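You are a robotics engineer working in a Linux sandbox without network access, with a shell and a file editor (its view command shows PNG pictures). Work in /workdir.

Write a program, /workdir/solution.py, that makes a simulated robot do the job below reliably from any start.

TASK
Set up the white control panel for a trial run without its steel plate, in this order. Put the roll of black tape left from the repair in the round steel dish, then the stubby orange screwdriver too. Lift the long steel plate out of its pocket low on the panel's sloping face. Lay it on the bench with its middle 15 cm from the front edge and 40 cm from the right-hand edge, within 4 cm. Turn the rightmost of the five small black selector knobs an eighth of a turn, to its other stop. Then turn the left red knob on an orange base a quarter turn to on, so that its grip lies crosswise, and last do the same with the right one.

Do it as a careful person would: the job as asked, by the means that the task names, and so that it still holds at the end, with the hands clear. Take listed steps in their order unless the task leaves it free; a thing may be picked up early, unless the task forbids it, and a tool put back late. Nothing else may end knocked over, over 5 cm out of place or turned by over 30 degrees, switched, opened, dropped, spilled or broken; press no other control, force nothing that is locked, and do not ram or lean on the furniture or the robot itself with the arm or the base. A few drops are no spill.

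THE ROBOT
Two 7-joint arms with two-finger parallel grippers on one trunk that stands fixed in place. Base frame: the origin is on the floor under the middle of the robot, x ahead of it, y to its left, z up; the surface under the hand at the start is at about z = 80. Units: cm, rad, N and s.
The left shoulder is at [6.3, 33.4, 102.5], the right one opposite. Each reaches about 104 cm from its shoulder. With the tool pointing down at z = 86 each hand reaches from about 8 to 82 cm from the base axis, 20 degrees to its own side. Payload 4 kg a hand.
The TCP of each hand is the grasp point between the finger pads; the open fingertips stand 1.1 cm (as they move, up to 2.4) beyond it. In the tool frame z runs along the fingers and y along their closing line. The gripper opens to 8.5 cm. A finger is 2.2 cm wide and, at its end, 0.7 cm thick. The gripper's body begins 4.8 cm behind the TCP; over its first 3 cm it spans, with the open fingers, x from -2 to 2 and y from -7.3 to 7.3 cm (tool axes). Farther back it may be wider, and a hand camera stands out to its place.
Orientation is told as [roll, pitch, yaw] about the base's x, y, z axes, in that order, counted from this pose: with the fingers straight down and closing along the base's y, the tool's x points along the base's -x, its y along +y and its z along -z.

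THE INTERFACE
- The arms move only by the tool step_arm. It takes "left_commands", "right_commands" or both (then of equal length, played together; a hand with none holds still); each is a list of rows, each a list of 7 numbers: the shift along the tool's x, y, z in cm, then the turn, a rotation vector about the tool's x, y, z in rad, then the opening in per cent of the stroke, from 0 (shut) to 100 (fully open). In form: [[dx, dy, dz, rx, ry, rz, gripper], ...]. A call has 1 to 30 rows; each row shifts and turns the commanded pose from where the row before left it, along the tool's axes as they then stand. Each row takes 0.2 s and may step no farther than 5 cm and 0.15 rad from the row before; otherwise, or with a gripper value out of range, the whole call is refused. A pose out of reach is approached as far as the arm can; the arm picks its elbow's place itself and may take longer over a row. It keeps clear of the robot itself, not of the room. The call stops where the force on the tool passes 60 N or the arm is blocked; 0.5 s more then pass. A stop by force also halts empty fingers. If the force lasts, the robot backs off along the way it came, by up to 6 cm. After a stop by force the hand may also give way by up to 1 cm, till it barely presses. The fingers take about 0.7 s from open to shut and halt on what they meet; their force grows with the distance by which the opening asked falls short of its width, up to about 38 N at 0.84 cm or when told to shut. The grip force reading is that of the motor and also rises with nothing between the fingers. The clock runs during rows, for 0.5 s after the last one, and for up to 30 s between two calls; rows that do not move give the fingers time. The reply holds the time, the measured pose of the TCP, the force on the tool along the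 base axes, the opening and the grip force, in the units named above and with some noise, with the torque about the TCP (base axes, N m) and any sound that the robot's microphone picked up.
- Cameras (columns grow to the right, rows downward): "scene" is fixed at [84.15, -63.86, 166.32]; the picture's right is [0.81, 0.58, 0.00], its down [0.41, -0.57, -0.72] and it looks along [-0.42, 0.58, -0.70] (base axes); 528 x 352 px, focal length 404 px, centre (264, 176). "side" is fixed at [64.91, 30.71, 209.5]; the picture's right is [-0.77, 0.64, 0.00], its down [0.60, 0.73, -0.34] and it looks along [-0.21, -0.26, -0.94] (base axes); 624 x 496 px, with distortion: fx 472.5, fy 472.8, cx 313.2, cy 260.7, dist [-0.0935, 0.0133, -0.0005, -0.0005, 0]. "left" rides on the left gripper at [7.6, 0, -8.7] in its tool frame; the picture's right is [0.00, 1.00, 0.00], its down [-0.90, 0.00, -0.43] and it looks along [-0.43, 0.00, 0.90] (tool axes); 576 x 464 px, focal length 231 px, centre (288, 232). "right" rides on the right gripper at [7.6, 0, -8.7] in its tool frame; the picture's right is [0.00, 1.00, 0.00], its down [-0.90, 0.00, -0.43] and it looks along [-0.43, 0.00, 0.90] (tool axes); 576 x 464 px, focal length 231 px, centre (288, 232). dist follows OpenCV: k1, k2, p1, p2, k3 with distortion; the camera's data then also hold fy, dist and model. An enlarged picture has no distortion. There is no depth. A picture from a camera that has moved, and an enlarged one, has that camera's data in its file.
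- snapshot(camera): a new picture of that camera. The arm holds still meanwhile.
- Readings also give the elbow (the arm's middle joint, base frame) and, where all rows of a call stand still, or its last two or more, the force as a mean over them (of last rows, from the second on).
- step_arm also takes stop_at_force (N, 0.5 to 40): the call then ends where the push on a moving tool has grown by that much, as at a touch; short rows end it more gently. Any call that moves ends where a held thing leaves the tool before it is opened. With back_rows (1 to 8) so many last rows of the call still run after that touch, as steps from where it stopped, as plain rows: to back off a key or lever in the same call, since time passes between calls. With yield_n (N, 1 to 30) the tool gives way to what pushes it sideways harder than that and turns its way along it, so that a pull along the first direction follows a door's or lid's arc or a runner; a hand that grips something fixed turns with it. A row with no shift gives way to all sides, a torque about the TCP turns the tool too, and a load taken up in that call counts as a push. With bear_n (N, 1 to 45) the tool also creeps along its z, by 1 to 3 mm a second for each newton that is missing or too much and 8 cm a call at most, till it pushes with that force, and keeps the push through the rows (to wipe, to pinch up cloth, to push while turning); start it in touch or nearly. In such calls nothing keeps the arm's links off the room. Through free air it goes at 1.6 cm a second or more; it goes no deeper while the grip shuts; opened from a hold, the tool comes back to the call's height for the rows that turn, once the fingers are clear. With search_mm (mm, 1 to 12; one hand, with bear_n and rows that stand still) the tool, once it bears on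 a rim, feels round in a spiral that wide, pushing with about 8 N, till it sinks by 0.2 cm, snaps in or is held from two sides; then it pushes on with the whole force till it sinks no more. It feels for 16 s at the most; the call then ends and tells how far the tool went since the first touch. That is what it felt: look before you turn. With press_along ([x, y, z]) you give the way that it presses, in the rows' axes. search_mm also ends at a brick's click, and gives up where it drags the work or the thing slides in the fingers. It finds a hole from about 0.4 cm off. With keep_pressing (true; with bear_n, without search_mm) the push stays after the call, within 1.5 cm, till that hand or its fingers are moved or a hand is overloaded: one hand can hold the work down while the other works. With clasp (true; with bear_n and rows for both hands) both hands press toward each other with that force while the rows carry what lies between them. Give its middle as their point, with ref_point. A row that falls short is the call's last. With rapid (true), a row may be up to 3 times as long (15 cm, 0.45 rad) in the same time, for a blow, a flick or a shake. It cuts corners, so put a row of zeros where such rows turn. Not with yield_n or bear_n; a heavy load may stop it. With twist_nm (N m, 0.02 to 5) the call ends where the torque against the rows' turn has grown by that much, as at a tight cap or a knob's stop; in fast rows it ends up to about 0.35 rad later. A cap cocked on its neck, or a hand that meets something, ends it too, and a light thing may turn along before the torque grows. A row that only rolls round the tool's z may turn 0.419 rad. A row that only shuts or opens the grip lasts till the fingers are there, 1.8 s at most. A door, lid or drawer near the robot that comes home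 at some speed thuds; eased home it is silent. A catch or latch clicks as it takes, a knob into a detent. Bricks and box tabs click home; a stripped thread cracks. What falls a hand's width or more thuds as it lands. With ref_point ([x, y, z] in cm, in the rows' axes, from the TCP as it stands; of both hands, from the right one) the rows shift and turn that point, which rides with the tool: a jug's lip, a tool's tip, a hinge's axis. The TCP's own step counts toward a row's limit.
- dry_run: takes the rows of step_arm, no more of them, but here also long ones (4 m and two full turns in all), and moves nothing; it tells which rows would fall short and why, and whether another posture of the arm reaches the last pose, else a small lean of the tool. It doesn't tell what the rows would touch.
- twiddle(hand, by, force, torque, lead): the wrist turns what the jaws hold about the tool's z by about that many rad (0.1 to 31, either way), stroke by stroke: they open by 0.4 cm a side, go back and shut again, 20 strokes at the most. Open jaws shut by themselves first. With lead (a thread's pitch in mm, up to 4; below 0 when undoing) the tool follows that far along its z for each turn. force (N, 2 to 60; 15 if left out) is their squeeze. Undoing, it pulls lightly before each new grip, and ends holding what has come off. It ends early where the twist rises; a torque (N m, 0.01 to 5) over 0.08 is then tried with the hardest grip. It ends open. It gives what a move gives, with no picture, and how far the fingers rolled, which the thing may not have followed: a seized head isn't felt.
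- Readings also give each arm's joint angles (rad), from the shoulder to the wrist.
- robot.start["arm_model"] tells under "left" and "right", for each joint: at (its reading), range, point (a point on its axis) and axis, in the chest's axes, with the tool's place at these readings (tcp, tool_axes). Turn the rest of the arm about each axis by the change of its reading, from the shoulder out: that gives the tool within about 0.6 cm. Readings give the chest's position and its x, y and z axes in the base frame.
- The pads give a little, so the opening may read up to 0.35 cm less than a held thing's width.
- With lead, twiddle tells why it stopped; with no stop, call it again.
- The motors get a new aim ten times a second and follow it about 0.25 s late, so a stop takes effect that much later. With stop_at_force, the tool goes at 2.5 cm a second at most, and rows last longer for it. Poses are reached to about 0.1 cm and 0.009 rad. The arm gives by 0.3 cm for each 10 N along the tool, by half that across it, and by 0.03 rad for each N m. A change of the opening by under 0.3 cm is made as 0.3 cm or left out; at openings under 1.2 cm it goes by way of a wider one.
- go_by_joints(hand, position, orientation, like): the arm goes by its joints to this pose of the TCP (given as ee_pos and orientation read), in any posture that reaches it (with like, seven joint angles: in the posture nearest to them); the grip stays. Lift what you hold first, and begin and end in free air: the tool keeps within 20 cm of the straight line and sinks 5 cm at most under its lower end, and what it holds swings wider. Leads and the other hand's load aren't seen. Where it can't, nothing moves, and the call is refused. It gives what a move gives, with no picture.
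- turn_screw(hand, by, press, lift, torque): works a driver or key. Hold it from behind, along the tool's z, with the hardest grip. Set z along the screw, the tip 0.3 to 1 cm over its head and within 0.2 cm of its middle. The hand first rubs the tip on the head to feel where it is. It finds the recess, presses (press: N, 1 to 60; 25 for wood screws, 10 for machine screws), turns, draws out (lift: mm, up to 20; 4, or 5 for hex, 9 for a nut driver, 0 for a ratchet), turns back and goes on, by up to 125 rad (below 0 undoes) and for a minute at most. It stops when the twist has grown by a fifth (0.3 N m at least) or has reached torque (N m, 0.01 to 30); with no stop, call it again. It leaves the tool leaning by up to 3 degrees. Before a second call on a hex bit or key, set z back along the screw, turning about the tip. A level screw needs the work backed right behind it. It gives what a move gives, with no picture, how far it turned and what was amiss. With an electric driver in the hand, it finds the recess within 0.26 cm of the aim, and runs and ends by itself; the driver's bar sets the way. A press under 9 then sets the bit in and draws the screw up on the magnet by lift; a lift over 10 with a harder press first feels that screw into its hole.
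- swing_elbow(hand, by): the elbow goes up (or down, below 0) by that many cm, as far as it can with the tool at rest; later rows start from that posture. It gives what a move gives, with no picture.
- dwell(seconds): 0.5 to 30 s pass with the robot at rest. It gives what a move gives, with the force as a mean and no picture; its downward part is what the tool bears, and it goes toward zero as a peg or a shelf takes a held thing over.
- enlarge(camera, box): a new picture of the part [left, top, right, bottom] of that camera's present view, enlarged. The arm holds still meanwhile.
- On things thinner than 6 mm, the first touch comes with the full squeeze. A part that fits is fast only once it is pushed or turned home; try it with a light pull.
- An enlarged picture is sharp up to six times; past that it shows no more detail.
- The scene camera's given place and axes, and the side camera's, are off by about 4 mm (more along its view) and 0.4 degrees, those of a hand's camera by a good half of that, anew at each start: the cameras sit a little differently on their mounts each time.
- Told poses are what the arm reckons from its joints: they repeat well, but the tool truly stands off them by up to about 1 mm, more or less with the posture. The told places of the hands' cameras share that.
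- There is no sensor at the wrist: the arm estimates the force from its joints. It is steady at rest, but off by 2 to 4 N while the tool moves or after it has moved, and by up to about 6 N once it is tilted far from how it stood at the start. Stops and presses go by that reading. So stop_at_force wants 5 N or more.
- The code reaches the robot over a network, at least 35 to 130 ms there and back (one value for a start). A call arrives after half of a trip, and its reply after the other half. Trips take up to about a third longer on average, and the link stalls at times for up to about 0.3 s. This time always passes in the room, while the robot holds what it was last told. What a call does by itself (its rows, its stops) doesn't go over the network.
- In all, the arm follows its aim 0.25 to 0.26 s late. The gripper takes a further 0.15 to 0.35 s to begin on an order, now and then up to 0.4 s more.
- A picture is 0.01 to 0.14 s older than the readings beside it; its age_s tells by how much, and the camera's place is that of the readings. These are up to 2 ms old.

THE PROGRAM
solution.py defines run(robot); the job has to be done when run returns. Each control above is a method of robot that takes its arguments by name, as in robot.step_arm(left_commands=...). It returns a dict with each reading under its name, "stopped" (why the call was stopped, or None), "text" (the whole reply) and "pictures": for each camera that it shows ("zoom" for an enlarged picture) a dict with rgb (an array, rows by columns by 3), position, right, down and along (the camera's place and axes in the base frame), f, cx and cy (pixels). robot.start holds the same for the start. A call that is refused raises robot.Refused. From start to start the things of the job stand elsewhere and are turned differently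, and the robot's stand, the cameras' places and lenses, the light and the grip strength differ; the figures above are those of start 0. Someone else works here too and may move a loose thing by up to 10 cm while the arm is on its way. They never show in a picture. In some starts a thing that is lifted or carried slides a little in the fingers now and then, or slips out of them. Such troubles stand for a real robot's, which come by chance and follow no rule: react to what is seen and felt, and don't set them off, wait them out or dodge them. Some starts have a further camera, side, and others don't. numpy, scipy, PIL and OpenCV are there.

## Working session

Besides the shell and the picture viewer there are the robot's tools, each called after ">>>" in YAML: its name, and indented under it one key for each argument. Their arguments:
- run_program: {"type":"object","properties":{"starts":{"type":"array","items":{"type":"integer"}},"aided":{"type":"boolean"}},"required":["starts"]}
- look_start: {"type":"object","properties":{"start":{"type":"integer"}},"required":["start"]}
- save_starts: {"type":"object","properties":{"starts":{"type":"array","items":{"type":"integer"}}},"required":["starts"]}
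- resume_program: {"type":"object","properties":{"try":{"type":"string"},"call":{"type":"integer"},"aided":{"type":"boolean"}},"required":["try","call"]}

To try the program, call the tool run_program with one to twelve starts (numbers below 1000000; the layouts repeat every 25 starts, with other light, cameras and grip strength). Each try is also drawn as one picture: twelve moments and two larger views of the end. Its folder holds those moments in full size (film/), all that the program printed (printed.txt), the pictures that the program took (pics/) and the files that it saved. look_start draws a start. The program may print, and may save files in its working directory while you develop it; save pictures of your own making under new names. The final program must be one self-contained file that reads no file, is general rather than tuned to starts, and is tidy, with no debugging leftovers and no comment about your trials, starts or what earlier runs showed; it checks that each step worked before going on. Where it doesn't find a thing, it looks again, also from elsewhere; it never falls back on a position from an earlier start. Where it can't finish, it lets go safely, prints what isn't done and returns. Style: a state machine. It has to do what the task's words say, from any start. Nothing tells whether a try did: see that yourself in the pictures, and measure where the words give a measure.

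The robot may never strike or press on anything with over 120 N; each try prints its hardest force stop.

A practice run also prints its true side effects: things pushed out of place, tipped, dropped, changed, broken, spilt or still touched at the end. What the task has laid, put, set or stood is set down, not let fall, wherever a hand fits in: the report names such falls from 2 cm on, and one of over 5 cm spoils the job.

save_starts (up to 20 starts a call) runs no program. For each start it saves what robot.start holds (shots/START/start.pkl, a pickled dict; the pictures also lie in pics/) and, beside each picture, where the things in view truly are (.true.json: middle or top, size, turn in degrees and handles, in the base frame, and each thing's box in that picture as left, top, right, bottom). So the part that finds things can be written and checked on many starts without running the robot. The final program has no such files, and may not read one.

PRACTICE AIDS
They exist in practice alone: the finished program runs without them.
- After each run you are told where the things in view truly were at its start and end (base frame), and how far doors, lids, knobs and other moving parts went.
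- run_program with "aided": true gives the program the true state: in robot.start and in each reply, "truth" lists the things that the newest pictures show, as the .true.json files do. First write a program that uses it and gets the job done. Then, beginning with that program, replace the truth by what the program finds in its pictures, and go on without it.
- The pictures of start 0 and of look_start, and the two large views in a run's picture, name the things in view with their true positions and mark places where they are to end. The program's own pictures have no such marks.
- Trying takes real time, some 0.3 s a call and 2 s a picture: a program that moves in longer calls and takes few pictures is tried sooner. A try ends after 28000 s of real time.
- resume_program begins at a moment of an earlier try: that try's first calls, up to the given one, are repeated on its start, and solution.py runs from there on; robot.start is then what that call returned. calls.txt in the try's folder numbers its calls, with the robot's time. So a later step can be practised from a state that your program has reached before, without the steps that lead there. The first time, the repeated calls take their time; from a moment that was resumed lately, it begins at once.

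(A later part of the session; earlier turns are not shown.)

```bash
cd /workdir; mkdir -p dev; cat > dev/common.py <<'E'
import pickle, json, glob, os, numpy as np
def load(i): return pickle.load(open(f'/workdir/shots/{i}/start.pkl','rb'))
def truth(i):
    d={}
    for f in glob.glob(f'/workdir/shots/{i}/pics/*.true.json'):
        for t in json.load(open(f))['things']:
            d.setdefault(t['name'],t)
    return d
E
cd dev; python3 -c "
from common import *
for i in range(25):
    s=load(i);t=truth(i)
    print(i,list(s['pictures']),s['left_ee_pos'],s['right_ee_pos'],s['left_orientation'],s['right_orientation'],s['chest position'], s['left_finger_gap'])
    for n in ['insulating tape','steel parts dish','stubby screwdriver','steel armature plate','bench front strip','fifth selector knob','left isolator knob','right isolator knob','mains lead connector']:
        if n in t: print('    ',n,{k:v for k,v in t[n].items() if k not in('name','box','moves','foot_top_z','handles')})
    print('    other',[n for n in t if n not in ['insulating tape','steel parts dish','stubby screwdriver','steel armature plate','bench front strip','fifth selector knob','left isolator knob','right isolator knob','mains lead connector'] and 'breaker' not in n and 'selector' not in n])
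" > summary.txt; head -c 29000 summary.txt
```

```text
0 ['scene', 'right', 'left', 'side'] [37.26, 5.31, 120.07] [30.06, -22.59, 126.17] [0.0, 0.0, 0.0] [0.0, 0.0, 0.0] [0.01, 0.01, 102.48] 8.51
     insulating tape {'centre': [16.2, 22.2, 80.9], 'size': [6.2, 6.2, 1.9], 'yaw': -2.0, 'tilt': 0}
     steel parts dish {'centre': [27.5, -29.3, 82.1], 'size': [15.0, 14.6, 4.2], 'yaw': 139.0, 'tilt': 0}
     stubby screwdriver {'centre': [31.3, 9.3, 81.6], 'size': [9.5, 3.6, 3.3], 'yaw': 174.0, 'tilt': 0}
     steel armature plate {'centre': [63.6, -15.1, 92.0], 'size': [18.0, 1.1, 3.8], 'yaw': -90.0, 'tilt': 44}
     bench front strip {'top': [27.0, 12.0, 80.0], 'size': [110.0, 24.0], 'yaw': -90.0}
     fifth selector knob {'centre': [75.0, -23.2, 105.3], 'axis': [0.69, 0.0, -0.72], 'pivot': [75.3, -23.2, 104.9], 'now': 0.0, 'shut_open': [0.0, 45.0]}
     left isolator knob {'centre': [69.0, -14.3, 100.6], 'axis': [0.69, 0.0, -0.72], 'pivot': [69.2, -14.3, 100.4], 'now': 0.0, 'shut_open': [0.0, 90.0]}
     right isolator knob {'centre': [69.1, -22.6, 100.6], 'axis': [0.69, 0.0, -0.72], 'pivot': [69.2, -22.6, 100.4], 'now': 0.0, 'shut_open': [0.0, 90.0]}
     mains lead connector {'centre': [42.8, 24.4, 81.0], 'size': [2.8, 2.0, 6.5], 'yaw': 0.0, 'tilt': 90}
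    other ['mains lead']
1 ['scene', 'right', 'left', 'side'] [36.07, 10.68, 120.02] [31.81, -20.05, 124.07] [0.0, 0.0, 0.0] [0.0, 0.0, 0.0] [0.01, -0.02, 102.48] 8.5
     insulating tape {'centre': [30.1, 21.2, 80.9], 'size': [6.2, 6.2, 1.9], 'yaw': 4.0, 'tilt': 0}
     steel parts dish {'centre': [34.3, -25.1, 82.1], 'size': [15.0, 14.6, 4.2], 'yaw': -133.0, 'tilt': 0}
     stubby screwdriver {'centre': [35.2, 6.9, 81.6], 'size': [9.5, 3.6, 3.3], 'yaw': 154.0, 'tilt': 0}
     steel armature plate {'centre': [68.6, -10.1, 92.0], 'size': [18.0, 1.1, 3.8], 'yaw': -90.0, 'tilt': 44}
     bench front strip {'top': [32.0, 17.0, 80.0], 'size': [110.0, 24.0], 'yaw': -90.0}
     fifth selector knob {'centre': [80.0, -18.2, 105.3], 'axis': [0.69, 0.0, -0.72], 'pivot': [80.3, -18.2, 104.9], 'now': 0.0, 'shut_open': [0.0, 45.0]}
     left isolator knob {'centre': [74.0, -9.3, 100.6], 'axis': [0.69, 0.0, -0.72], 'pivot': [74.2, -9.3, 100.4], 'now': 0.0, 'shut_open': [0.0, 90.0]}
     right isolator knob {'centre': [74.1, -17.6, 100.6], 'axis': [0.69, 0.0, -0.72], 'pivot': [74.2, -17.6, 100.4], 'now': 0.0, 'shut_open': [0.0, 90.0]}
    other ['mains lead']
2 ['scene', 'right', 'left', 'side'] [35.82, 11.52, 123.03] [33.36, -17.57, 120.06] [0.0, 0.0, 0.0] [-0.002, 0.0, -0.002] [0.01, 0.0, 102.48] 8.52
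     insulating tape {'centre': [31.3, 23.4, 80.9], 'size': [6.2, 6.2, 1.9], 'yaw': 175.0, 'tilt': 0}
     steel parts dish {'centre': [29.2, -23.4, 82.1], 'size': [15.0, 14.6, 4.2], 'yaw': 87.0, 'tilt': 0}
     stubby screwdriver {'centre': [35.5, 10.7, 81.6], 'size': [9.5, 3.6, 3.3], 'yaw': 142.0, 'tilt': 0}
     steel armature plate {'centre': [63.6, -10.1, 92.0], 'size': [18.0, 1.1, 3.8], 'yaw': -90.0, 'tilt': 44}
     bench front strip {'top': [27.0, 17.0, 80.0], 'size': [110.0, 24.0], 'yaw': -90.0}
     fifth selector knob {'centre': [75.0, -18.2, 105.3], 'axis': [0.69, 0.0, -0.72], 'pivot': [75.3, -18.2, 104.9], 'now': 0.0, 'shut_open': [0.0, 45.0]}
     left isolator knob {'centre': [69.0, -9.3, 100.6], 'axis': [0.69, 0.0, -0.72], 'pivot': [69.2, -9.3, 100.4], 'now': 0.0, 'shut_open': [0.0, 90.0]}
     right isolator knob {'centre': [69.1, -17.6, 100.6], 'axis': [0.69, 0.0, -0.72], 'pivot': [69.2, -17.6, 100.4], 'now': 0.0, 'shut_open': [0.0, 90.0]}
    other ['mains lead']
3 ['scene', 'right', 'left', 'side'] [37.03, 7.05, 120.04] [32.32, -19.24, 122.13] [0.0, 0.0, 0.002] [-0.002, 0.0, 0.0] [0.0, -0.0, 102.49] 8.53
     insulating tape {'centre': [17.5, 9.6, 80.9], 'size': [6.2, 6.2, 1.9], 'yaw': 69.0, 'tilt': 0}
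     steel parts dish {'centre': [22.1, -20.2, 82.1], 'size': [15.0, 14.6, 4.2], 'yaw': 131.0, 'tilt': 0}
     stubby screwdriver {'centre': [35.6, 1.6, 81.6], 'size': [9.5, 3.6, 3.3], 'yaw': 82.0, 'tilt': 0}
     steel armature plate {'centre': [63.6, -10.1, 92.0], 'size': [18.0, 1.1, 3.8], 'yaw': -90.0, 'tilt': 44}
     bench front strip {'top': [27.0, 17.0, 80.0], 'size': [110.0, 24.0], 'yaw': -90.0}
     fifth selector knob {'centre': [75.0, -18.2, 105.3], 'axis': [0.69, 0.0, -0.72], 'pivot': [75.3, -18.2, 104.9], 'now': 0.0, 'shut_open': [0.0, 45.0]}
     left isolator knob {'centre': [69.0, -9.3, 100.6], 'axis': [0.69, 0.0, -0.72], 'pivot': [69.2, -9.3, 100.4], 'now': 0.0, 'shut_open': [0.0, 90.0]}
     right isolator knob {'centre': [69.1, -17.6, 100.6], 'axis': [0.69, 0.0, -0.72], 'pivot': [69.2, -17.6, 100.4], 'now': 0.0, 'shut_open': [0.0, 90.0]}
    other ['mains lead']
4 ['scene', 'right', 'left', 'side'] [36.7, 8.2, 123.32] [33.77, -31.21, 120.04] [0.0, 0.0, 0.0] [0.0, 0.0, 0.0] [-0.0, 0.01, 102.48] 8.51
     insulating tape {'centre': [29.4, -2.1, 80.9], 'size': [6.2, 6.2, 1.9], 'yaw': 79.0, 'tilt': 0}
     steel parts dish {'centre': [32.0, -26.1, 82.1], 'size': [15.0, 14.6, 4.2], 'yaw': 84.0, 'tilt': 0}
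     stubby screwdriver {'centre': [44.9, -7.1, 81.6], 'size': [9.5, 3.6, 3.3], 'yaw': -141.0, 'tilt': 0}
     steel armature plate {'centre': [73.6, -15.1, 92.0], 'size': [18.0, 1.1, 3.8], 'yaw': -90.0, 'tilt': 44}
     bench front strip {'top': [37.0, 12.0, 80.0], 'size': [110.0, 24.0], 'yaw': -90.0}
     fifth selector knob {'centre': [85.0, -23.2, 105.3], 'axis': [0.69, 0.0, -0.72], 'pivot': [85.3, -23.2, 104.9], 'now': 0.0, 'shut_open': [0.0, 45.0]}
     left isolator knob {'centre': [79.0, -14.3, 100.6], 'axis': [0.69, 0.0, -0.72], 'pivot': [79.2, -14.3, 100.4], 'now': 0.0, 'shut_open': [0.0, 90.0]}
     right isolator knob {'centre': [79.1, -22.6, 100.6], 'axis': [0.69, 0.0, -0.72], 'pivot': [79.2, -22.6, 100.4], 'now': 0.0, 'shut_open': [0.0, 90.0]}
    other []
5 ['scene', 'right', 'left', 'side'] [35.99, 10.79, 120.09] [30.67, -21.76, 125.19] [-0.002, -0.002, -0.002] [0.002, 0.0, -0.002] [0.01, -0.02, 102.49] 8.53
     insulating tape {'centre': [36.5, 24.1, 80.9], 'size': [6.2, 6.2, 1.9], 'yaw': -5.0, 'tilt': 0}
     steel parts dish {'centre': [22.4, -22.1, 82.1], 'size': [15.0, 14.6, 4.2], 'yaw': 113.0, 'tilt': 0}
     stubby screwdriver {'centre': [23.4, 7.5, 81.6], 'size': [9.5, 3.6, 3.3], 'yaw': -148.0, 'tilt': 0}
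     steel armature plate {'centre': [63.6, -10.1, 92.0], 'size': [18.0, 1.1, 3.8], 'yaw': -90.0, 'tilt': 44}
     bench front strip {'top': [27.0, 17.0, 80.0], 'size': [110.0, 24.0], 'yaw': -90.0}
     fifth selector knob {'centre': [75.0, -18.2, 105.3], 'axis': [0.69, 0.0, -0.72], 'pivot': [75.3, -18.2, 104.9], 'now': 0.0, 'shut_open': [0.0, 45.0]}
     left isolator knob {'centre': [69.0, -9.3, 100.6], 'axis': [0.69, 0.0, -0.72], 'pivot': [69.2, -9.3, 100.4], 'now': 0.0, 'shut_open': [0.0, 90.0]}
     right isolator knob {'centre': [69.1, -17.6, 100.6], 'axis': [0.69, 0.0, -0.72], 'pivot': [69.2, -17.6, 100.4], 'now': 0.0, 'shut_open': [0.0, 90.0]}
     mains lead connector {'centre': [42.8, 29.4, 81.0], 'size': [2.8, 2.0, 6.5], 'yaw': 0.0, 'tilt': 90}
    other ['mains lead']
6 ['scene', 'right', 'left', 'side'] [37.62, 0.5, 123.34] [30.46, -22.1, 124.75] [0.0, 0.0, 0.0] [0.002, -0.002, -0.003] [-0.01, 0.0, 102.49] 8.51
     insulating tape {'centre': [33.7, 12.0, 80.9], 'size': [6.2, 6.2, 1.9], 'yaw': 1.0, 'tilt': 0}
     steel parts dish {'centre': [30.8, -28.1, 82.1], 'size': [15.0, 14.6, 4.2], 'yaw': 80.0, 'tilt': 0}
     stubby screwdriver {'centre': [36.9, -5.2, 81.6], 'size': [9.5, 3.6, 3.3], 'yaw': 71.0, 'tilt': 0}
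     steel armature plate {'centre': [68.6, -20.1, 92.0], 'size': [18.0, 1.1, 3.8], 'yaw': -90.0, 'tilt': 44}
     bench front strip {'top': [32.0, 7.0, 80.0], 'size': [110.0, 24.0], 'yaw': -90.0}
     fifth selector knob {'centre': [80.0, -28.2, 105.3], 'axis': [0.69, 0.0, -0.72], 'pivot': [80.3, -28.2, 104.9], 'now': 0.0, 'shut_open': [0.0, 45.0]}
     left isolator knob {'centre': [74.0, -19.3, 100.6], 'axis': [0.69, 0.0, -0.72], 'pivot': [74.2, -19.3, 100.4], 'now': 0.0, 'shut_open': [0.0, 90.0]}
     right isolator knob {'centre': [74.1, -27.6, 100.6], 'axis': [0.69, 0.0, -0.72], 'pivot': [74.2, -27.6, 100.4], 'now': 0.0, 'shut_open': [0.0, 90.0]}
    other []
7 ['scene', 'right', 'left', 'side'] [34.46, 15.14, 123.96] [35.08, -13.44, 120.09] [0.0, 0.0, 0.0] [0.0, -0.002, 0.002] [0.0, 0.01, 102.46] 8.52
     insulating tape {'centre': [24.0, 20.6, 80.9], 'size': [6.2, 6.2, 1.9], 'yaw': -156.0, 'tilt': 0}
     steel parts dish {'centre': [31.1, -18.8, 82.1], 'size': [15.0, 14.6, 4.2], 'yaw': -50.0, 'tilt': 0}
     stubby screwdriver {'centre': [39.7, 14.7, 81.6], 'size': [9.5, 3.6, 3.3], 'yaw': -32.0, 'tilt': 0}
     steel armature plate {'centre': [68.6, -0.1, 92.0], 'size': [18.0, 1.1, 3.8], 'yaw': -90.0, 'tilt': 44}
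     bench front strip {'top': [32.0, 27.0, 80.0], 'size': [110.0, 24.0], 'yaw': -90.0}
     fifth selector knob {'centre': [80.0, -8.2, 105.3], 'axis': [0.69, 0.0, -0.72], 'pivot': [80.3, -8.2, 104.9], 'now': 0.0, 'shut_open': [0.0, 45.0]}
     left isolator knob {'centre': [74.0, 0.7, 100.6], 'axis': [0.69, 0.0, -0.72], 'pivot': [74.2, 0.7, 100.4], 'now': 0.0, 'shut_open': [0.0, 90.0]}
     right isolator knob {'centre': [74.1, -7.6, 100.6], 'axis': [0.69, 0.0, -0.72], 'pivot': [74.2, -7.6, 100.4], 'now': 0.0, 'shut_open': [0.0, 90.0]}
    other []
8 ['scene', 'right', 'left', 'side'] [37.3, 4.96, 122.32] [32.42, -19.12, 122.85] [0.002, -0.002, 0.0] [-0.007, 0.0, 0.003] [-0.0, -0.01, 102.48] 8.53
     insulating tape {'centre': [26.8, 18.3, 80.9], 'size': [6.2, 6.2, 1.9], 'yaw': -50.0, 'tilt': 0}
     steel parts dish {'centre': [37.4, -27.0, 82.1], 'size': [15.0, 14.6, 4.2], 'yaw': -171.0, 'tilt': 0}
     stubby screwdriver {'centre': [38.0, 3.9, 81.6], 'size': [9.5, 3.6, 3.3], 'yaw': -174.0, 'tilt': 0}
     steel armature plate {'centre': [68.6, -10.1, 92.0], 'size': [18.0, 1.1, 3.8], 'yaw': -90.0, 'tilt': 44}
     bench front strip {'top': [32.0, 17.0, 80.0], 'size': [110.0, 24.0], 'yaw': -90.0}
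     fifth selector knob {'centre': [80.0, -18.2, 105.3], 'axis': [0.69, 0.0, -0.72], 'pivot': [80.3, -18.2, 104.9], 'now': 0.0, 'shut_open': [0.0, 45.0]}
     left isolator knob {'centre': [74.0, -9.3, 100.6], 'axis': [0.69, 0.0, -0.72], 'pivot': [74.2, -9.3, 100.4], 'now': 0.0, 'shut_open': [0.0, 90.0]}
     right isolator knob {'centre': [74.1, -17.6, 100.6], 'axis': [0.69, 0.0, -0.72], 'pivot': [74.2, -17.6, 100.4], 'now': 0.0, 'shut_open': [0.0, 90.0]}
    other []
9 ['scene', 'right', 'left', 'side'] [36.08, 10.68, 120.05] [33.61, -16.94, 120.05] [0.0, 0.0, 0.0] [0.0, 0.0, 0.0] [0.02, -0.0, 102.49] 8.51
     insulating tape {'centre': [33.5, 29.9, 80.9], 'size': [6.2, 6.2, 1.9], 'yaw': 152.0, 'tilt': 0}
     steel parts dish {'centre': [36.3, -21.4, 82.1], 'size': [15.0, 14.6, 4.2], 'yaw': 94.0, 'tilt': 0}
     stubby screwdriver {'centre': [43.9, 15.8, 81.6], 'size': [9.5, 3.6, 3.3], 'yaw': -152.0, 'tilt': 0}
     steel armature plate {'centre': [73.6, -5.1, 92.0], 'size': [18.0, 1.1, 3.8], 'yaw': -90.0, 'tilt': 44}
     bench front strip {'top': [37.0, 22.0, 80.0], 'size': [110.0, 24.0], 'yaw': -90.0}
     fifth selector knob {'centre': [85.0, -13.2, 105.3], 'axis': [0.69, 0.0, -0.72], 'pivot': [85.3, -13.2, 104.9], 'now': 0.0, 'shut_open': [0.0, 45.0]}
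     left isolator knob {'centre': [79.0, -4.3, 100.6], 'axis': [0.69, 0.0, -0.72], 'pivot': [79.2, -4.3, 100.4], 'now': 0.0, 'shut_open': [0.0, 90.0]}
     right isolator knob {'centre': [79.1, -12.6, 100.6], 'axis': [0.69, 0.0, -0.72], 'pivot': [79.2, -12.6, 100.4], 'now': 0.0, 'shut_open': [0.0, 90.0]}
    other []
10 ['scene', 'right', 'left', 'side'] [36.91, 7.2, 120.0] [31.13, -21.04, 124.66] [0.002, 0.0, -0.007] [0.0, -0.002, 0.0] [-0.0, 0.0, 102.47] 8.51
     insulating tape {'centre': [20.1, 6.7, 80.9], 'size': [6.2, 6.2, 1.9], 'yaw': 130.0, 'tilt': 0}
     steel parts dish {'centre': [26.4, -31.5, 82.1], 'size': [15.0, 14.6, 4.2], 'yaw': -69.0, 'tilt': 0}
     stubby screwdriver {'centre': [35.0, -4.1, 81.6], 'size': [9.5, 3.6, 3.3], 'yaw': -149.0, 'tilt': 0}
     steel armature plate {'centre': [63.6, -10.1, 92.0], 'size': [18.0, 1.1, 3.8], 'yaw': -90.0, 'tilt': 44}
     bench front strip {'top': [27.0, 17.0, 80.0], 'size': [110.0, 24.0], 'yaw': -90.0}
     fifth selector knob {'centre': [75.0, -18.2, 105.3], 'axis': [0.69, 0.0, -0.72], 'pivot': [75.3, -18.2, 104.9], 'now': 0.0, 'shut_open': [0.0, 45.0]}
     left isolator knob {'centre': [69.0, -9.3, 100.6], 'axis': [0.69, 0.0, -0.72], 'pivot': [69.2, -9.3, 100.4], 'now': 0.0, 'shut_open': [0.0, 90.0]}
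     right isolator knob {'centre': [69.1, -17.6, 100.6], 'axis': [0.69, 0.0, -0.72], 'pivot': [69.2, -17.6, 100.4], 'now': 0.0, 'shut_open': [0.0, 90.0]}
    other ['mains lead']
11 ['scene', 'right', 'left', 'side'] [34.99, 13.73, 120.04] [35.26, -13.13, 122.05] [0.0, 0.0, -0.002] [0.0, 0.0, 0.0] [0.0, -0.0, 102.48] 8.53
     insulating tape {'centre': [31.4, 27.5, 80.9], 'size': [6.2, 6.2, 1.9], 'yaw': 95.0, 'tilt': 0}
     steel parts dish {'centre': [29.3, -8.5, 82.1], 'size': [15.0, 14.6, 4.2], 'yaw': 170.0, 'tilt': 0}
     stubby screwdriver {'centre': [38.1, 5.0, 81.6], 'size': [9.5, 3.6, 3.3], 'yaw': -175.0, 'tilt': 0}
     steel armature plate {'centre': [68.6, -0.1, 92.0], 'size': [18.0, 1.1, 3.8], 'yaw': -90.0, 'tilt': 44}
     bench front strip {'top': [32.0, 27.0, 80.0], 'size': [110.0, 24.0], 'yaw': -90.0}
     fifth selector knob {'centre': [80.0, -8.2, 105.3], 'axis': [0.69, 0.0, -0.72], 'pivot': [80.3, -8.2, 104.9], 'now': 0.0, 'shut_open': [0.0, 45.0]}
     left isolator knob {'centre': [74.0, 0.7, 100.6], 'axis': [0.69, 0.0, -0.72], 'pivot': [74.2, 0.7, 100.4], 'now': 0.0, 'shut_open': [0.0, 90.0]}
     right isolator knob {'centre': [74.1, -7.6, 100.6], 'axis': [0.69, 0.0, -0.72], 'pivot': [74.2, -7.6, 100.4], 'now': 0.0, 'shut_open': [0.0, 90.0]}
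    other ['mains lead']
12 ['scene', 'right', 'left', 'side'] [36.3, 9.84, 122.95] [34.49, -15.0, 122.49] [0.0, 0.0, 0.0] [0.0, 0.0, 0.0] [-0.02, -0.0, 102.47] 8.51
     insulating tape {'centre': [30.2, 25.3, 80.9], 'size': [6.2, 6.2, 1.9], 'yaw': -92.0, 'tilt': 0}
     steel parts dish {'centre': [33.4, -14.7, 82.1], 'size': [15.0, 14.6, 4.2], 'yaw': 147.0, 'tilt': 0}
     stubby screwdriver {'centre': [42.0, 5.3, 81.6], 'size': [9.5, 3.6, 3.3], 'yaw': -70.0, 'tilt': 0}
     steel armature plate {'centre': [73.6, -5.1, 92.0], 'size': [18.0, 1.1, 3.8], 'yaw': -90.0, 'tilt': 44}
     bench front strip {'top': [37.0, 22.0, 80.0], 'size': [110.0, 24.0], 'yaw': -90.0}
     fifth selector knob {'centre': [85.0, -13.2, 105.3], 'axis': [0.69, 0.0, -0.72], 'pivot': [85.3, -13.2, 104.9], 'now': 0.0, 'shut_open': [0.0, 45.0]}
     left isolator knob {'centre': [79.0, -4.3, 100.6], 'axis': [0.69, 0.0, -0.72], 'pivot': [79.2, -4.3, 100.4], 'now': 0.0, 'shut_open': [0.0, 90.0]}
     right isolator knob {'centre': [79.1, -12.6, 100.6], 'axis': [0.69, 0.0, -0.72], 'pivot': [79.2, -12.6, 100.4], 'now': 0.0, 'shut_open': [0.0, 90.0]}
    other []
13 ['scene', 'right', 'left', 'side'] [32.98, 18.04, 120.08] [35.04, -13.7, 120.06] [-0.002, -0.002, -0.003] [0.0, 0.0, -0.002] [-0.01, 0.01, 102.49] 8.53
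     insulating tape {'centre': [39.7, 31.9, 80.9], 'size': [6.2, 6.2, 1.9], 'yaw': -132.0, 'tilt': 0}
     steel parts dish {'centre': [26.4, -20.5, 82.1], 'size': [15.0, 14.6, 4.2], 'yaw': 89.0, 'tilt': 0}
     stubby screwdriver {'centre': [32.0, 22.1, 81.6], 'size': [9.5, 3.6, 3.3], 'yaw': 29.0, 'tilt': 0}
     steel armature plate {'centre': [68.6, -0.1, 92.0], 'size': [18.0, 1.1, 3.8], 'yaw': -90.0, 'tilt': 44}
     bench front strip {'top': [32.0, 27.0, 80.0], 'size': [110.0, 24.0], 'yaw': -90.0}
     fifth selector knob {'centre': [80.0, -8.2, 105.3], 'axis': [0.69, 0.0, -0.72], 'pivot': [80.3, -8.2, 104.9], 'now': 0.0, 'shut_open': [0.0, 45.0]}
     left isolator knob {'centre': [74.0, 0.7, 100.6], 'axis': [0.69, 0.0, -0.72], 'pivot': [74.2, 0.7, 100.4], 'now': 0.0, 'shut_open': [0.0, 90.0]}
     right isolator knob {'centre': [74.1, -7.6, 100.6], 'axis': [0.69, 0.0, -0.72], 'pivot': [74.2, -7.6, 100.4], 'now': 0.0, 'shut_open': [0.0, 90.0]}
    other ['mains lead']
14 ['scene', 'right', 'left', 'side'] [37.1, 6.27, 120.06] [34.4, -30.59, 120.04] [0.0, 0.0, 0.0] [0.0, -0.002, -0.001] [-0.0, 0.0, 102.48] 8.53
     insulating tape {'centre': [33.2, 7.3, 80.9], 'size': [6.2, 6.2, 1.9], 'yaw': -26.0, 'tilt': 0}
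     steel parts dish {'centre': [27.5, -25.7, 82.1], 'size': [15.0, 14.6, 4.2], 'yaw': 53.0, 'tilt': 0}
     stubby screwdriver {'centre': [35.5, -9.6, 81.6], 'size': [9.5, 3.6, 3.3], 'yaw': -148.0, 'tilt': 0}
     steel armature plate {'centre': [63.6, -15.1, 92.0], 'size': [18.0, 1.1, 3.8], 'yaw': -90.0, 'tilt': 44}
     bench front strip {'top': [27.0, 12.0, 80.0], 'size': [110.0, 24.0], 'yaw': -90.0}
     fifth selector knob {'centre': [75.0, -23.2, 105.3], 'axis': [0.69, 0.0, -0.72], 'pivot': [75.3, -23.2, 104.9], 'now': 0.0, 'shut_open': [0.0, 45.0]}
     left isolator knob {'centre': [69.0, -14.3, 100.6], 'axis': [0.69, 0.0, -0.72], 'pivot': [69.2, -14.3, 100.4], 'now': 0.0, 'shut_open': [0.0, 90.0]}
     right isolator knob {'centre': [69.1, -22.6, 100.6], 'axis': [0.69, 0.0, -0.72], 'pivot': [69.2, -22.6, 100.4], 'now': 0.0, 'shut_open': [0.0, 90.0]}
     mains lead connector {'centre': [42.8, 24.4, 81.0], 'size': [2.8, 2.0, 6.5], 'yaw': 0.0, 'tilt': 90}
    other ['mains lead']
15 ['scene', 'right', 'left', 'side'] [36.84, 7.65, 122.95] [30.14, -22.43, 126.04] [0.0, 0.0, -0.001] [0.002, 0.0, 0.0] [-0.01, -0.01, 102.46] 8.53
     insulating tape {'centre': [28.4, 17.8, 80.9], 'size': [6.2, 6.2, 1.9], 'yaw': 11.0, 'tilt': 0}
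     steel parts dish {'centre': [35.2, -25.6, 82.1], 'size': [15.0, 14.6, 4.2], 'yaw': -67.0, 'tilt': 0}
     stubby screwdriver {'centre': [39.8, -0.3, 81.6], 'size': [9.5, 3.6, 3.3], 'yaw': -63.0, 'tilt': 0}
     steel armature plate {'centre': [73.6, -15.1, 92.0], 'size': [18.0, 1.1, 3.8], 'yaw': -90.0, 'tilt': 44}
     bench front strip {'top': [37.0, 12.0, 80.0], 'size': [110.0, 24.0], 'yaw': -90.0}
     fifth selector knob {'centre': [85.0, -23.2, 105.3], 'axis': [0.69, 0.0, -0.72], 'pivot': [85.3, -23.2, 104.9], 'now': 0.0, 'shut_open': [0.0, 45.0]}
     left isolator knob {'centre': [79.0, -14.3, 100.6], 'axis': [0.69, 0.0, -0.72], 'pivot': [79.2, -14.3, 100.4], 'now': 0.0, 'shut_open': [0.0, 90.0]}
     right isolator knob {'centre': [79.1, -22.6, 100.6], 'axis': [0.69, 0.0, -0.72], 'pivot': [79.2, -22.6, 100.4], 'now': 0.0, 'shut_open': [0.0, 90.0]}
    other []
16 ['scene', 'right', 'left', 'side'] [45.76, 4.47, 120.06] [31.91, -19.87, 124.22] [0.0, 0.0, 0.0] [0.0, 0.0, 0.0] [-0.0, 0.02, 102.46] 8.51
     insulating tape {'centre': [28.1, 16.6, 80.9], 'size': [6.2, 6.2, 1.9], 'yaw': 133.0, 'tilt': 0}
     steel parts dish {'centre': [26.0, -28.2, 82.1], 'size': [15.0, 14.6, 4.2], 'yaw': -91.0, 'tilt': 0}
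     stubby screwdriver {'centre': [37.2, 6.7, 81.6], 'size': [9.5, 3.6, 3.3], 'yaw': 70.0, 'tilt': 0}
     steel armature plate {'centre': [68.6, -15.1, 92.0], 'size': [18.0, 1.1, 3.8], 'yaw': -90.0, 'tilt': 44}
     bench front strip {'top': [32.0, 12.0, 80.0], 'size': [110.0, 24.0], 'yaw': -90.0}
     fifth selector knob {'centre': [80.0, -23.2, 105.3], 'axis': [0.69, 0.0, -0.72], 'pivot': [80.3, -23.2, 104.9], 'now': 0.0, 'shut_open': [0.0, 45.0]}
     left isolator knob {'centre': [74.0, -14.3, 100.6], 'axis': [0.69, 0.0, -0.72], 'pivot': [74.2, -14.3, 100.4], 'now': 0.0, 'shut_open': [0.0, 90.0]}
     right isolator knob {'centre': [74.1, -22.6, 100.6], 'axis': [0.69, 0.0, -0.72], 'pivot': [74.2, -22.6, 100.4], 'now': 0.0, 'shut_open': [0.0, 90.0]}
    other ['mains lead']
17 ['scene', 'right', 'left', 'side'] [37.25, 5.22, 122.83] [31.61, -33.41, 120.02] [0.0, 0.0, 0.0] [0.0, 0.0, -0.002] [-0.01, -0.01, 102.47] 8.53
     insulating tape {'centre': [20.6, 8.0, 80.9], 'size': [6.2, 6.2, 1.9], 'yaw': -21.0, 'tilt': 0}
     steel parts dish {'centre': [26.2, -34.7, 82.1], 'size': [15.0, 14.6, 4.2], 'yaw': 7.0, 'tilt': 0}
     stubby screwdriver {'centre': [32.7, 3.4, 81.6], 'size': [9.5, 3.6, 3.3], 'yaw': 144.0, 'tilt': 0}
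     steel armature plate {'centre': [63.6, -15.1, 92.0], 'size': [18.0, 1.1, 3.8], 'yaw': -90.0, 'tilt': 44}
     bench front strip {'top': [27.0, 12.0, 80.0], 'size': [110.0, 24.0], 'yaw': -90.0}
     fifth selector knob {'centre': [75.0, -23.2, 105.3], 'axis': [0.69, 0.0, -0.72], 'pivot': [75.3, -23.2, 104.9], 'now': 0.0, 'shut_open': [0.0, 45.0]}
     left isolator knob {'centre': [69.0, -14.3, 100.6], 'axis': [0.69, 0.0, -0.72], 'pivot': [69.2, -14.3, 100.4], 'now': 0.0, 'shut_open': [0.0, 90.0]}
     right isolator knob {'centre': [69.1, -22.6, 100.6], 'axis': [0.69, 0.0, -0.72], 'pivot': [69.2, -22.6, 100.4], 'now': 0.0, 'shut_open': [0.0, 90.0]}
    other ['mains lead']
18 ['scene', 'right', 'left', 'side'] [37.58, 2.53, 124.14] [31.73, -33.31, 120.03] [0.0, 0.0, 0.0] [0.0, 0.0, -0.001] [-0.02, -0.0, 102.47] 8.52
     insulating tape {'centre': [30.2, 19.5, 80.9], 'size': [6.2, 6.2, 1.9], 'yaw': 137.0, 'tilt': 0}
     steel parts dish {'centre': [35.6, -33.3, 82.1], 'size': [15.0, 14.6, 4.2], 'yaw': 7.0, 'tilt': 0}
     stubby screwdriver {'centre': [36.6, -0.4, 81.6], 'size': [9.5, 3.6, 3.3], 'yaw': -140.0, 'tilt': 0}
     steel armature plate {'centre': [68.6, -20.1, 92.0], 'size': [18.0, 1.1, 3.8], 'yaw': -90.0, 'tilt': 44}
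     bench front strip {'top': [32.0, 7.0, 80.0], 'size': [110.0, 24.0], 'yaw': -90.0}
     fifth selector knob {'centre': [80.0, -28.2, 105.3], 'axis': [0.69, 0.0, -0.72], 'pivot': [80.3, -28.2, 104.9], 'now': 0.0, 'shut_open': [0.0, 45.0]}
     left isolator knob {'centre': [74.0, -19.3, 100.6], 'axis': [0.69, 0.0, -0.72], 'pivot': [74.2, -19.3, 100.4], 'now': 0.0, 'shut_open': [0.0, 90.0]}
     right isolator knob {'centre': [74.1, -27.6, 100.6], 'axis': [0.69, 0.0, -0.72], 'pivot': [74.2, -27.6, 100.4], 'now': 0.0, 'shut_open': [0.0, 90.0]}
    other []
19 ['scene', 'right', 'left', 'side'] [36.34, 9.6, 122.86] [35.04, -13.74, 120.06] [0.0, 0.0, -0.002] [0.002, 0.0, 0.0] [-0.0, -0.01, 102.48] 8.53
     insulating tape {'centre': [31.5, 14.9, 80.9], 'size': [6.2, 6.2, 1.9], 'yaw': 24.0, 'tilt': 0}
     steel parts dish {'centre': [29.8, -21.3, 82.1], 'size': [15.0, 14.6, 4.2], 'yaw': 53.0, 'tilt': 0}
     stubby screwdriver {'centre': [38.9, 1.8, 81.6], 'size': [9.5, 3.6, 3.3], 'yaw': -67.0, 'tilt': 0}
     steel armature plate {'centre': [68.6, -0.1, 92.0], 'size': [18.0, 1.1, 3.8], 'yaw': -90.0, 'tilt': 44}
     bench front strip {'top': [32.0, 27.0, 80.0], 'size': [110.0, 24.0], 'yaw': -90.0}
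     fifth selector knob {'centre': [80.0, -8.2, 105.3], 'axis': [0.69, 0.0, -0.72], 'pivot': [80.3, -8.2, 104.9], 'now': 0.0, 'shut_open': [0.0, 45.0]}
     left isolator knob {'centre': [74.0, 0.7, 100.6], 'axis': [0.69, 0.0, -0.72], 'pivot': [74.2, 0.7, 100.4], 'now': 0.0, 'shut_open': [0.0, 90.0]}
     right isolator knob {'centre': [74.1, -7.6, 100.6], 'axis': [0.69, 0.0, -0.72], 'pivot': [74.2, -7.6, 100.4], 'now': 0.0, 'shut_open': [0.0, 90.0]}
    other []
20 ['scene', 'right', 'left', 'side'] [36.54, 8.78, 120.08] [34.33, -30.57, 120.08] [-0.002, -0.001, 0.0] [0.0, -0.002, 0.0] [-0.01, -0.0, 102.49] 8.51
     insulating tape {'centre': [17.2, 7.7, 80.9], 'size': [6.2, 6.2, 1.9], 'yaw': 156.0, 'tilt': 0}
     steel parts dish {'centre': [29.1, -27.5, 82.1], 'size': [15.0, 14.6, 4.2], 'yaw': -18.0, 'tilt': 0}
     stubby screwdriver {'centre': [35.9, -0.8, 81.6], 'size': [9.5, 3.6, 3.3], 'yaw': -153.0, 'tilt': 0}
     steel armature plate {'centre': [63.6, -10.1, 92.0], 'size': [18.0, 1.1, 3.8], 'yaw': -90.0, 'tilt': 44}
     bench front strip {'top': [27.0, 17.0, 80.0], 'size': [110.0, 24.0], 'yaw': -90.0}
     fifth selector knob {'centre': [75.0, -18.2, 105.3], 'axis': [0.69, 0.0, -0.72], 'pivot': [75.3, -18.2, 104.9], 'now': 0.0, 'shut_open': [0.0, 45.0]}
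     left isolator knob {'centre': [69.0, -9.3, 100.6], 'axis': [0.69, 0.0, -0.72], 'pivot': [69.2, -9.3, 100.4], 'now': 0.0, 'shut_open': [0.0, 90.0]}
     right isolator knob {'centre': [69.1, -17.6, 100.6], 'axis': [0.69, 0.0, -0.72], 'pivot': [69.2, -17.6, 100.4], 'now': 0.0, 'shut_open': [0.0, 90.0]}
     mains lead connector {'centre': [42.8, 29.4, 81.0], 'size': [2.8, 2.0, 6.5], 'yaw': 0.0, 'tilt': 90}
    other ['mains lead']
21 ['scene', 'right', 'left', 'side'] [35.02, 13.88, 120.03] [32.36, -19.16, 123.0] [-0.001, -0.002, 0.0] [0.0, 0.0, 0.0] [0.01, 0.01, 102.49] 8.52
     insulating tape {'centre': [27.2, 19.2, 80.9], 'size': [6.2, 6.2, 1.9], 'yaw': 76.0, 'tilt': 0}
     steel parts dish {'centre': [42.4, -21.5, 82.1], 'size': [15.0, 14.6, 4.2], 'yaw': 11.0, 'tilt': 0}
     stubby screwdriver {'centre': [46.0, 8.4, 81.6], 'size': [9.5, 3.6, 3.3], 'yaw': 58.0, 'tilt': 0}
     steel armature plate {'centre': [73.6, -5.1, 92.0], 'size': [18.0, 1.1, 3.8], 'yaw': -90.0, 'tilt': 44}
     bench front strip {'top': [37.0, 22.0, 80.0], 'size': [110.0, 24.0], 'yaw': -90.0}
     fifth selector knob {'centre': [85.0, -13.2, 105.3], 'axis': [0.69, 0.0, -0.72], 'pivot': [85.3, -13.2, 104.9], 'now': 0.0, 'shut_open': [0.0, 45.0]}
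     left isolator knob {'centre': [79.0, -4.3, 100.6], 'axis': [0.69, 0.0, -0.72], 'pivot': [79.2, -4.3, 100.4], 'now': 0.0, 'shut_open': [0.0, 90.0]}
     right isolator knob {'centre': [79.1, -12.6, 100.6], 'axis': [0.69, 0.0, -0.72], 'pivot': [79.2, -12.6, 100.4], 'now': 0.0, 'shut_open': [0.0, 90.0]}
    other []
22 ['scene', 'right', 'left', 'side'] [36.78, 7.96, 120.06] [31.58, -20.52, 120.07] [0.0, 0.0, 0.0] [0.0, 0.0, 0.0] [-0.0, -0.0, 102.49] 8.52
     insulating tape {'centre': [23.3, 10.1, 80.9], 'size': [6.2, 6.2, 1.9], 'yaw': 170.0, 'tilt': 0}
     steel parts dish {'centre': [25.1, -23.1, 82.1], 'size': [15.0, 14.6, 4.2], 'yaw': -132.0, 'tilt': 0}
     stubby screwdriver {'centre': [30.7, -1.4, 81.6], 'size': [9.5, 3.6, 3.3], 'yaw': 164.0, 'tilt': 0}
     steel armature plate {'centre': [63.6, -10.1, 92.0], 'size': [18.0, 1.1, 3.8], 'yaw': -90.0, 'tilt': 44}
     bench front strip {'top': [27.0, 17.0, 80.0], 'size': [110.0, 24.0], 'yaw': -90.0}
     fifth selector knob {'centre': [75.0, -18.2, 105.3], 'axis': [0.69, 0.0, -0.72], 'pivot': [75.3, -18.2, 104.9], 'now': 0.0, 'shut_open': [0.0, 45.0]}
     left isolator knob {'centre': [69.0, -9.3, 100.6], 'axis': [0.69, 0.0, -0.72], 'pivot': [69.2, -9.3, 100.4], 'now': 0.0, 'shut_open': [0.0, 90.0]}
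     right isolator knob {'centre': [69.1, -17.6, 100.6], 'axis': [0.69, 0.0, -0.72], 'pivot': [69.2, -17.6, 100.4], 'now': 0.0, 'shut_open': [0.0, 90.0]}
    other ['mains lead']
23 ['scene', 'right', 'left', 'side'] [34.91, 13.95, 120.05] [35.39, -12.68, 120.13] [0.0, 0.0, 0.0] [0.002, -0.002, -0.002] [-0.0, 0.0, 102.49] 8.53
     insulating tape {'centre': [25.1, 33.7, 80.9], 'size': [6.2, 6.2, 1.9], 'yaw': 127.0, 'tilt': 0}
     steel parts dish {'centre': [27.2, -20.5, 82.1], 'size': [15.0, 14.6, 4.2], 'yaw': 93.0, 'tilt': 0}
     stubby screwdriver {'centre': [31.7, 20.4, 81.6], 'size': [9.5, 3.6, 3.3], 'yaw': -158.0, 'tilt': 0}
     steel armature plate {'centre': [63.6, -5.1, 92.0], 'size': [18.0, 1.1, 3.8], 'yaw': -90.0, 'tilt': 44}
     bench front strip {'top': [27.0, 22.0, 80.0], 'size': [110.0, 24.0], 'yaw': -90.0}
     fifth selector knob {'centre': [75.0, -13.2, 105.3], 'axis': [0.69, 0.0, -0.72], 'pivot': [75.3, -13.2, 104.9], 'now': 0.0, 'shut_open': [0.0, 45.0]}
     left isolator knob {'centre': [69.0, -4.3, 100.6], 'axis': [0.69, 0.0, -0.72], 'pivot': [69.2, -4.3, 100.4], 'now': 0.0, 'shut_open': [0.0, 90.0]}
     right isolator knob {'centre': [69.1, -12.6, 100.6], 'axis': [0.69, 0.0, -0.72], 'pivot': [69.2, -12.6, 100.4], 'now': 0.0, 'shut_open': [0.0, 90.0]}
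     mains lead connector {'centre': [42.8, 34.4, 81.0], 'size': [2.8, 2.0, 6.5], 'yaw': 0.0, 'tilt': 90}
    other ['mains lead']
24 ['scene', 'right', 'left', 'side'] [36.48, 9.26, 123.53] [31.65, -20.29, 120.01] [0.0, 0.0, -0.002] [0.0, 0.0, -0.002] [0.02, -0.0, 102.49] 8.53
     insulating tape {'centre': [37.8, 30.6, 80.9], 'size': [6.2, 6.2, 1.9], 'yaw': 122.0, 'tilt': 0}
     steel parts dish {'centre': [34.7, -20.5, 82.1], 'size': [15.0, 14.6, 4.2], 'yaw': -4.0, 'tilt': 0}
     stubby screwdriver {'centre': [47.8, 11.0, 81.6], 'size': [9.5, 3.6, 3.3], 'yaw': 112.0, 'tilt': 0}
     steel armature plate {'centre': [78.6, -10.1, 92.0], 'size': [18.0, 1.1, 3.8], 'yaw': -90.0, 'tilt': 44}
     bench front strip {'top': [42.0, 17.0, 80.0], 'size': [110.0, 24.0], 'yaw': -90.0}
     fifth selector knob {'centre': [90.0, -18.2, 105.3], 'axis': [0.69, 0.0, -0.72], 'pivot': [90.3, -18.2, 104.9], 'now': 0.0, 'shut_open': [0.0, 45.0]}
     left isolator knob {'centre': [84.0, -9.3, 100.6], 'axis': [0.69, 0.0, -0.72], 'pivot': [84.2, -9.3, 100.4], 'now': 0.0, 'shut_open': [0.0, 90.0]}
     right isolator knob {'centre': [84.1, -17.6, 100.6], 'axis': [0.69, 0.0, -0.72], 'pivot': [84.2, -17.6, 100.4], 'now': 0.0, 'shut_open': [0.0, 90.0]}
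    other []
```

```bash
cd /workdir/dev; cat > mont.py <<'E'
import sys, cv2, numpy as np
from common import *
cam=sys.argv[1]; ids=[int(a) for a in sys.argv[3:]]
ims=[]
for i in ids:
    im=load(i)['pictures'][cam]['rgb'][:,:,::-1].copy()
    if cam in('left','right','side'): im=cv2.resize(im,(576,464))
    else: im=cv2.resize(im,(600,400))
    cv2.putText(im,str(i),(5,25),0,0.8,(0,255,255),2); ims.append(im)
while len(ims)%3: ims.append(ims[0]*0)
cv2.imwrite(sys.argv[2],np.vstack([np.hstack(ims[i:i+3]) for i in range(0,len(ims),3)]))
E
python3 mont.py right /tmp/m1.png 0 1 2 3 4 5 7 13 24; python3 mont.py scene /tmp/m2.png 0 1 2 3 4 5 7 13 24
```

```text
(no output)
```

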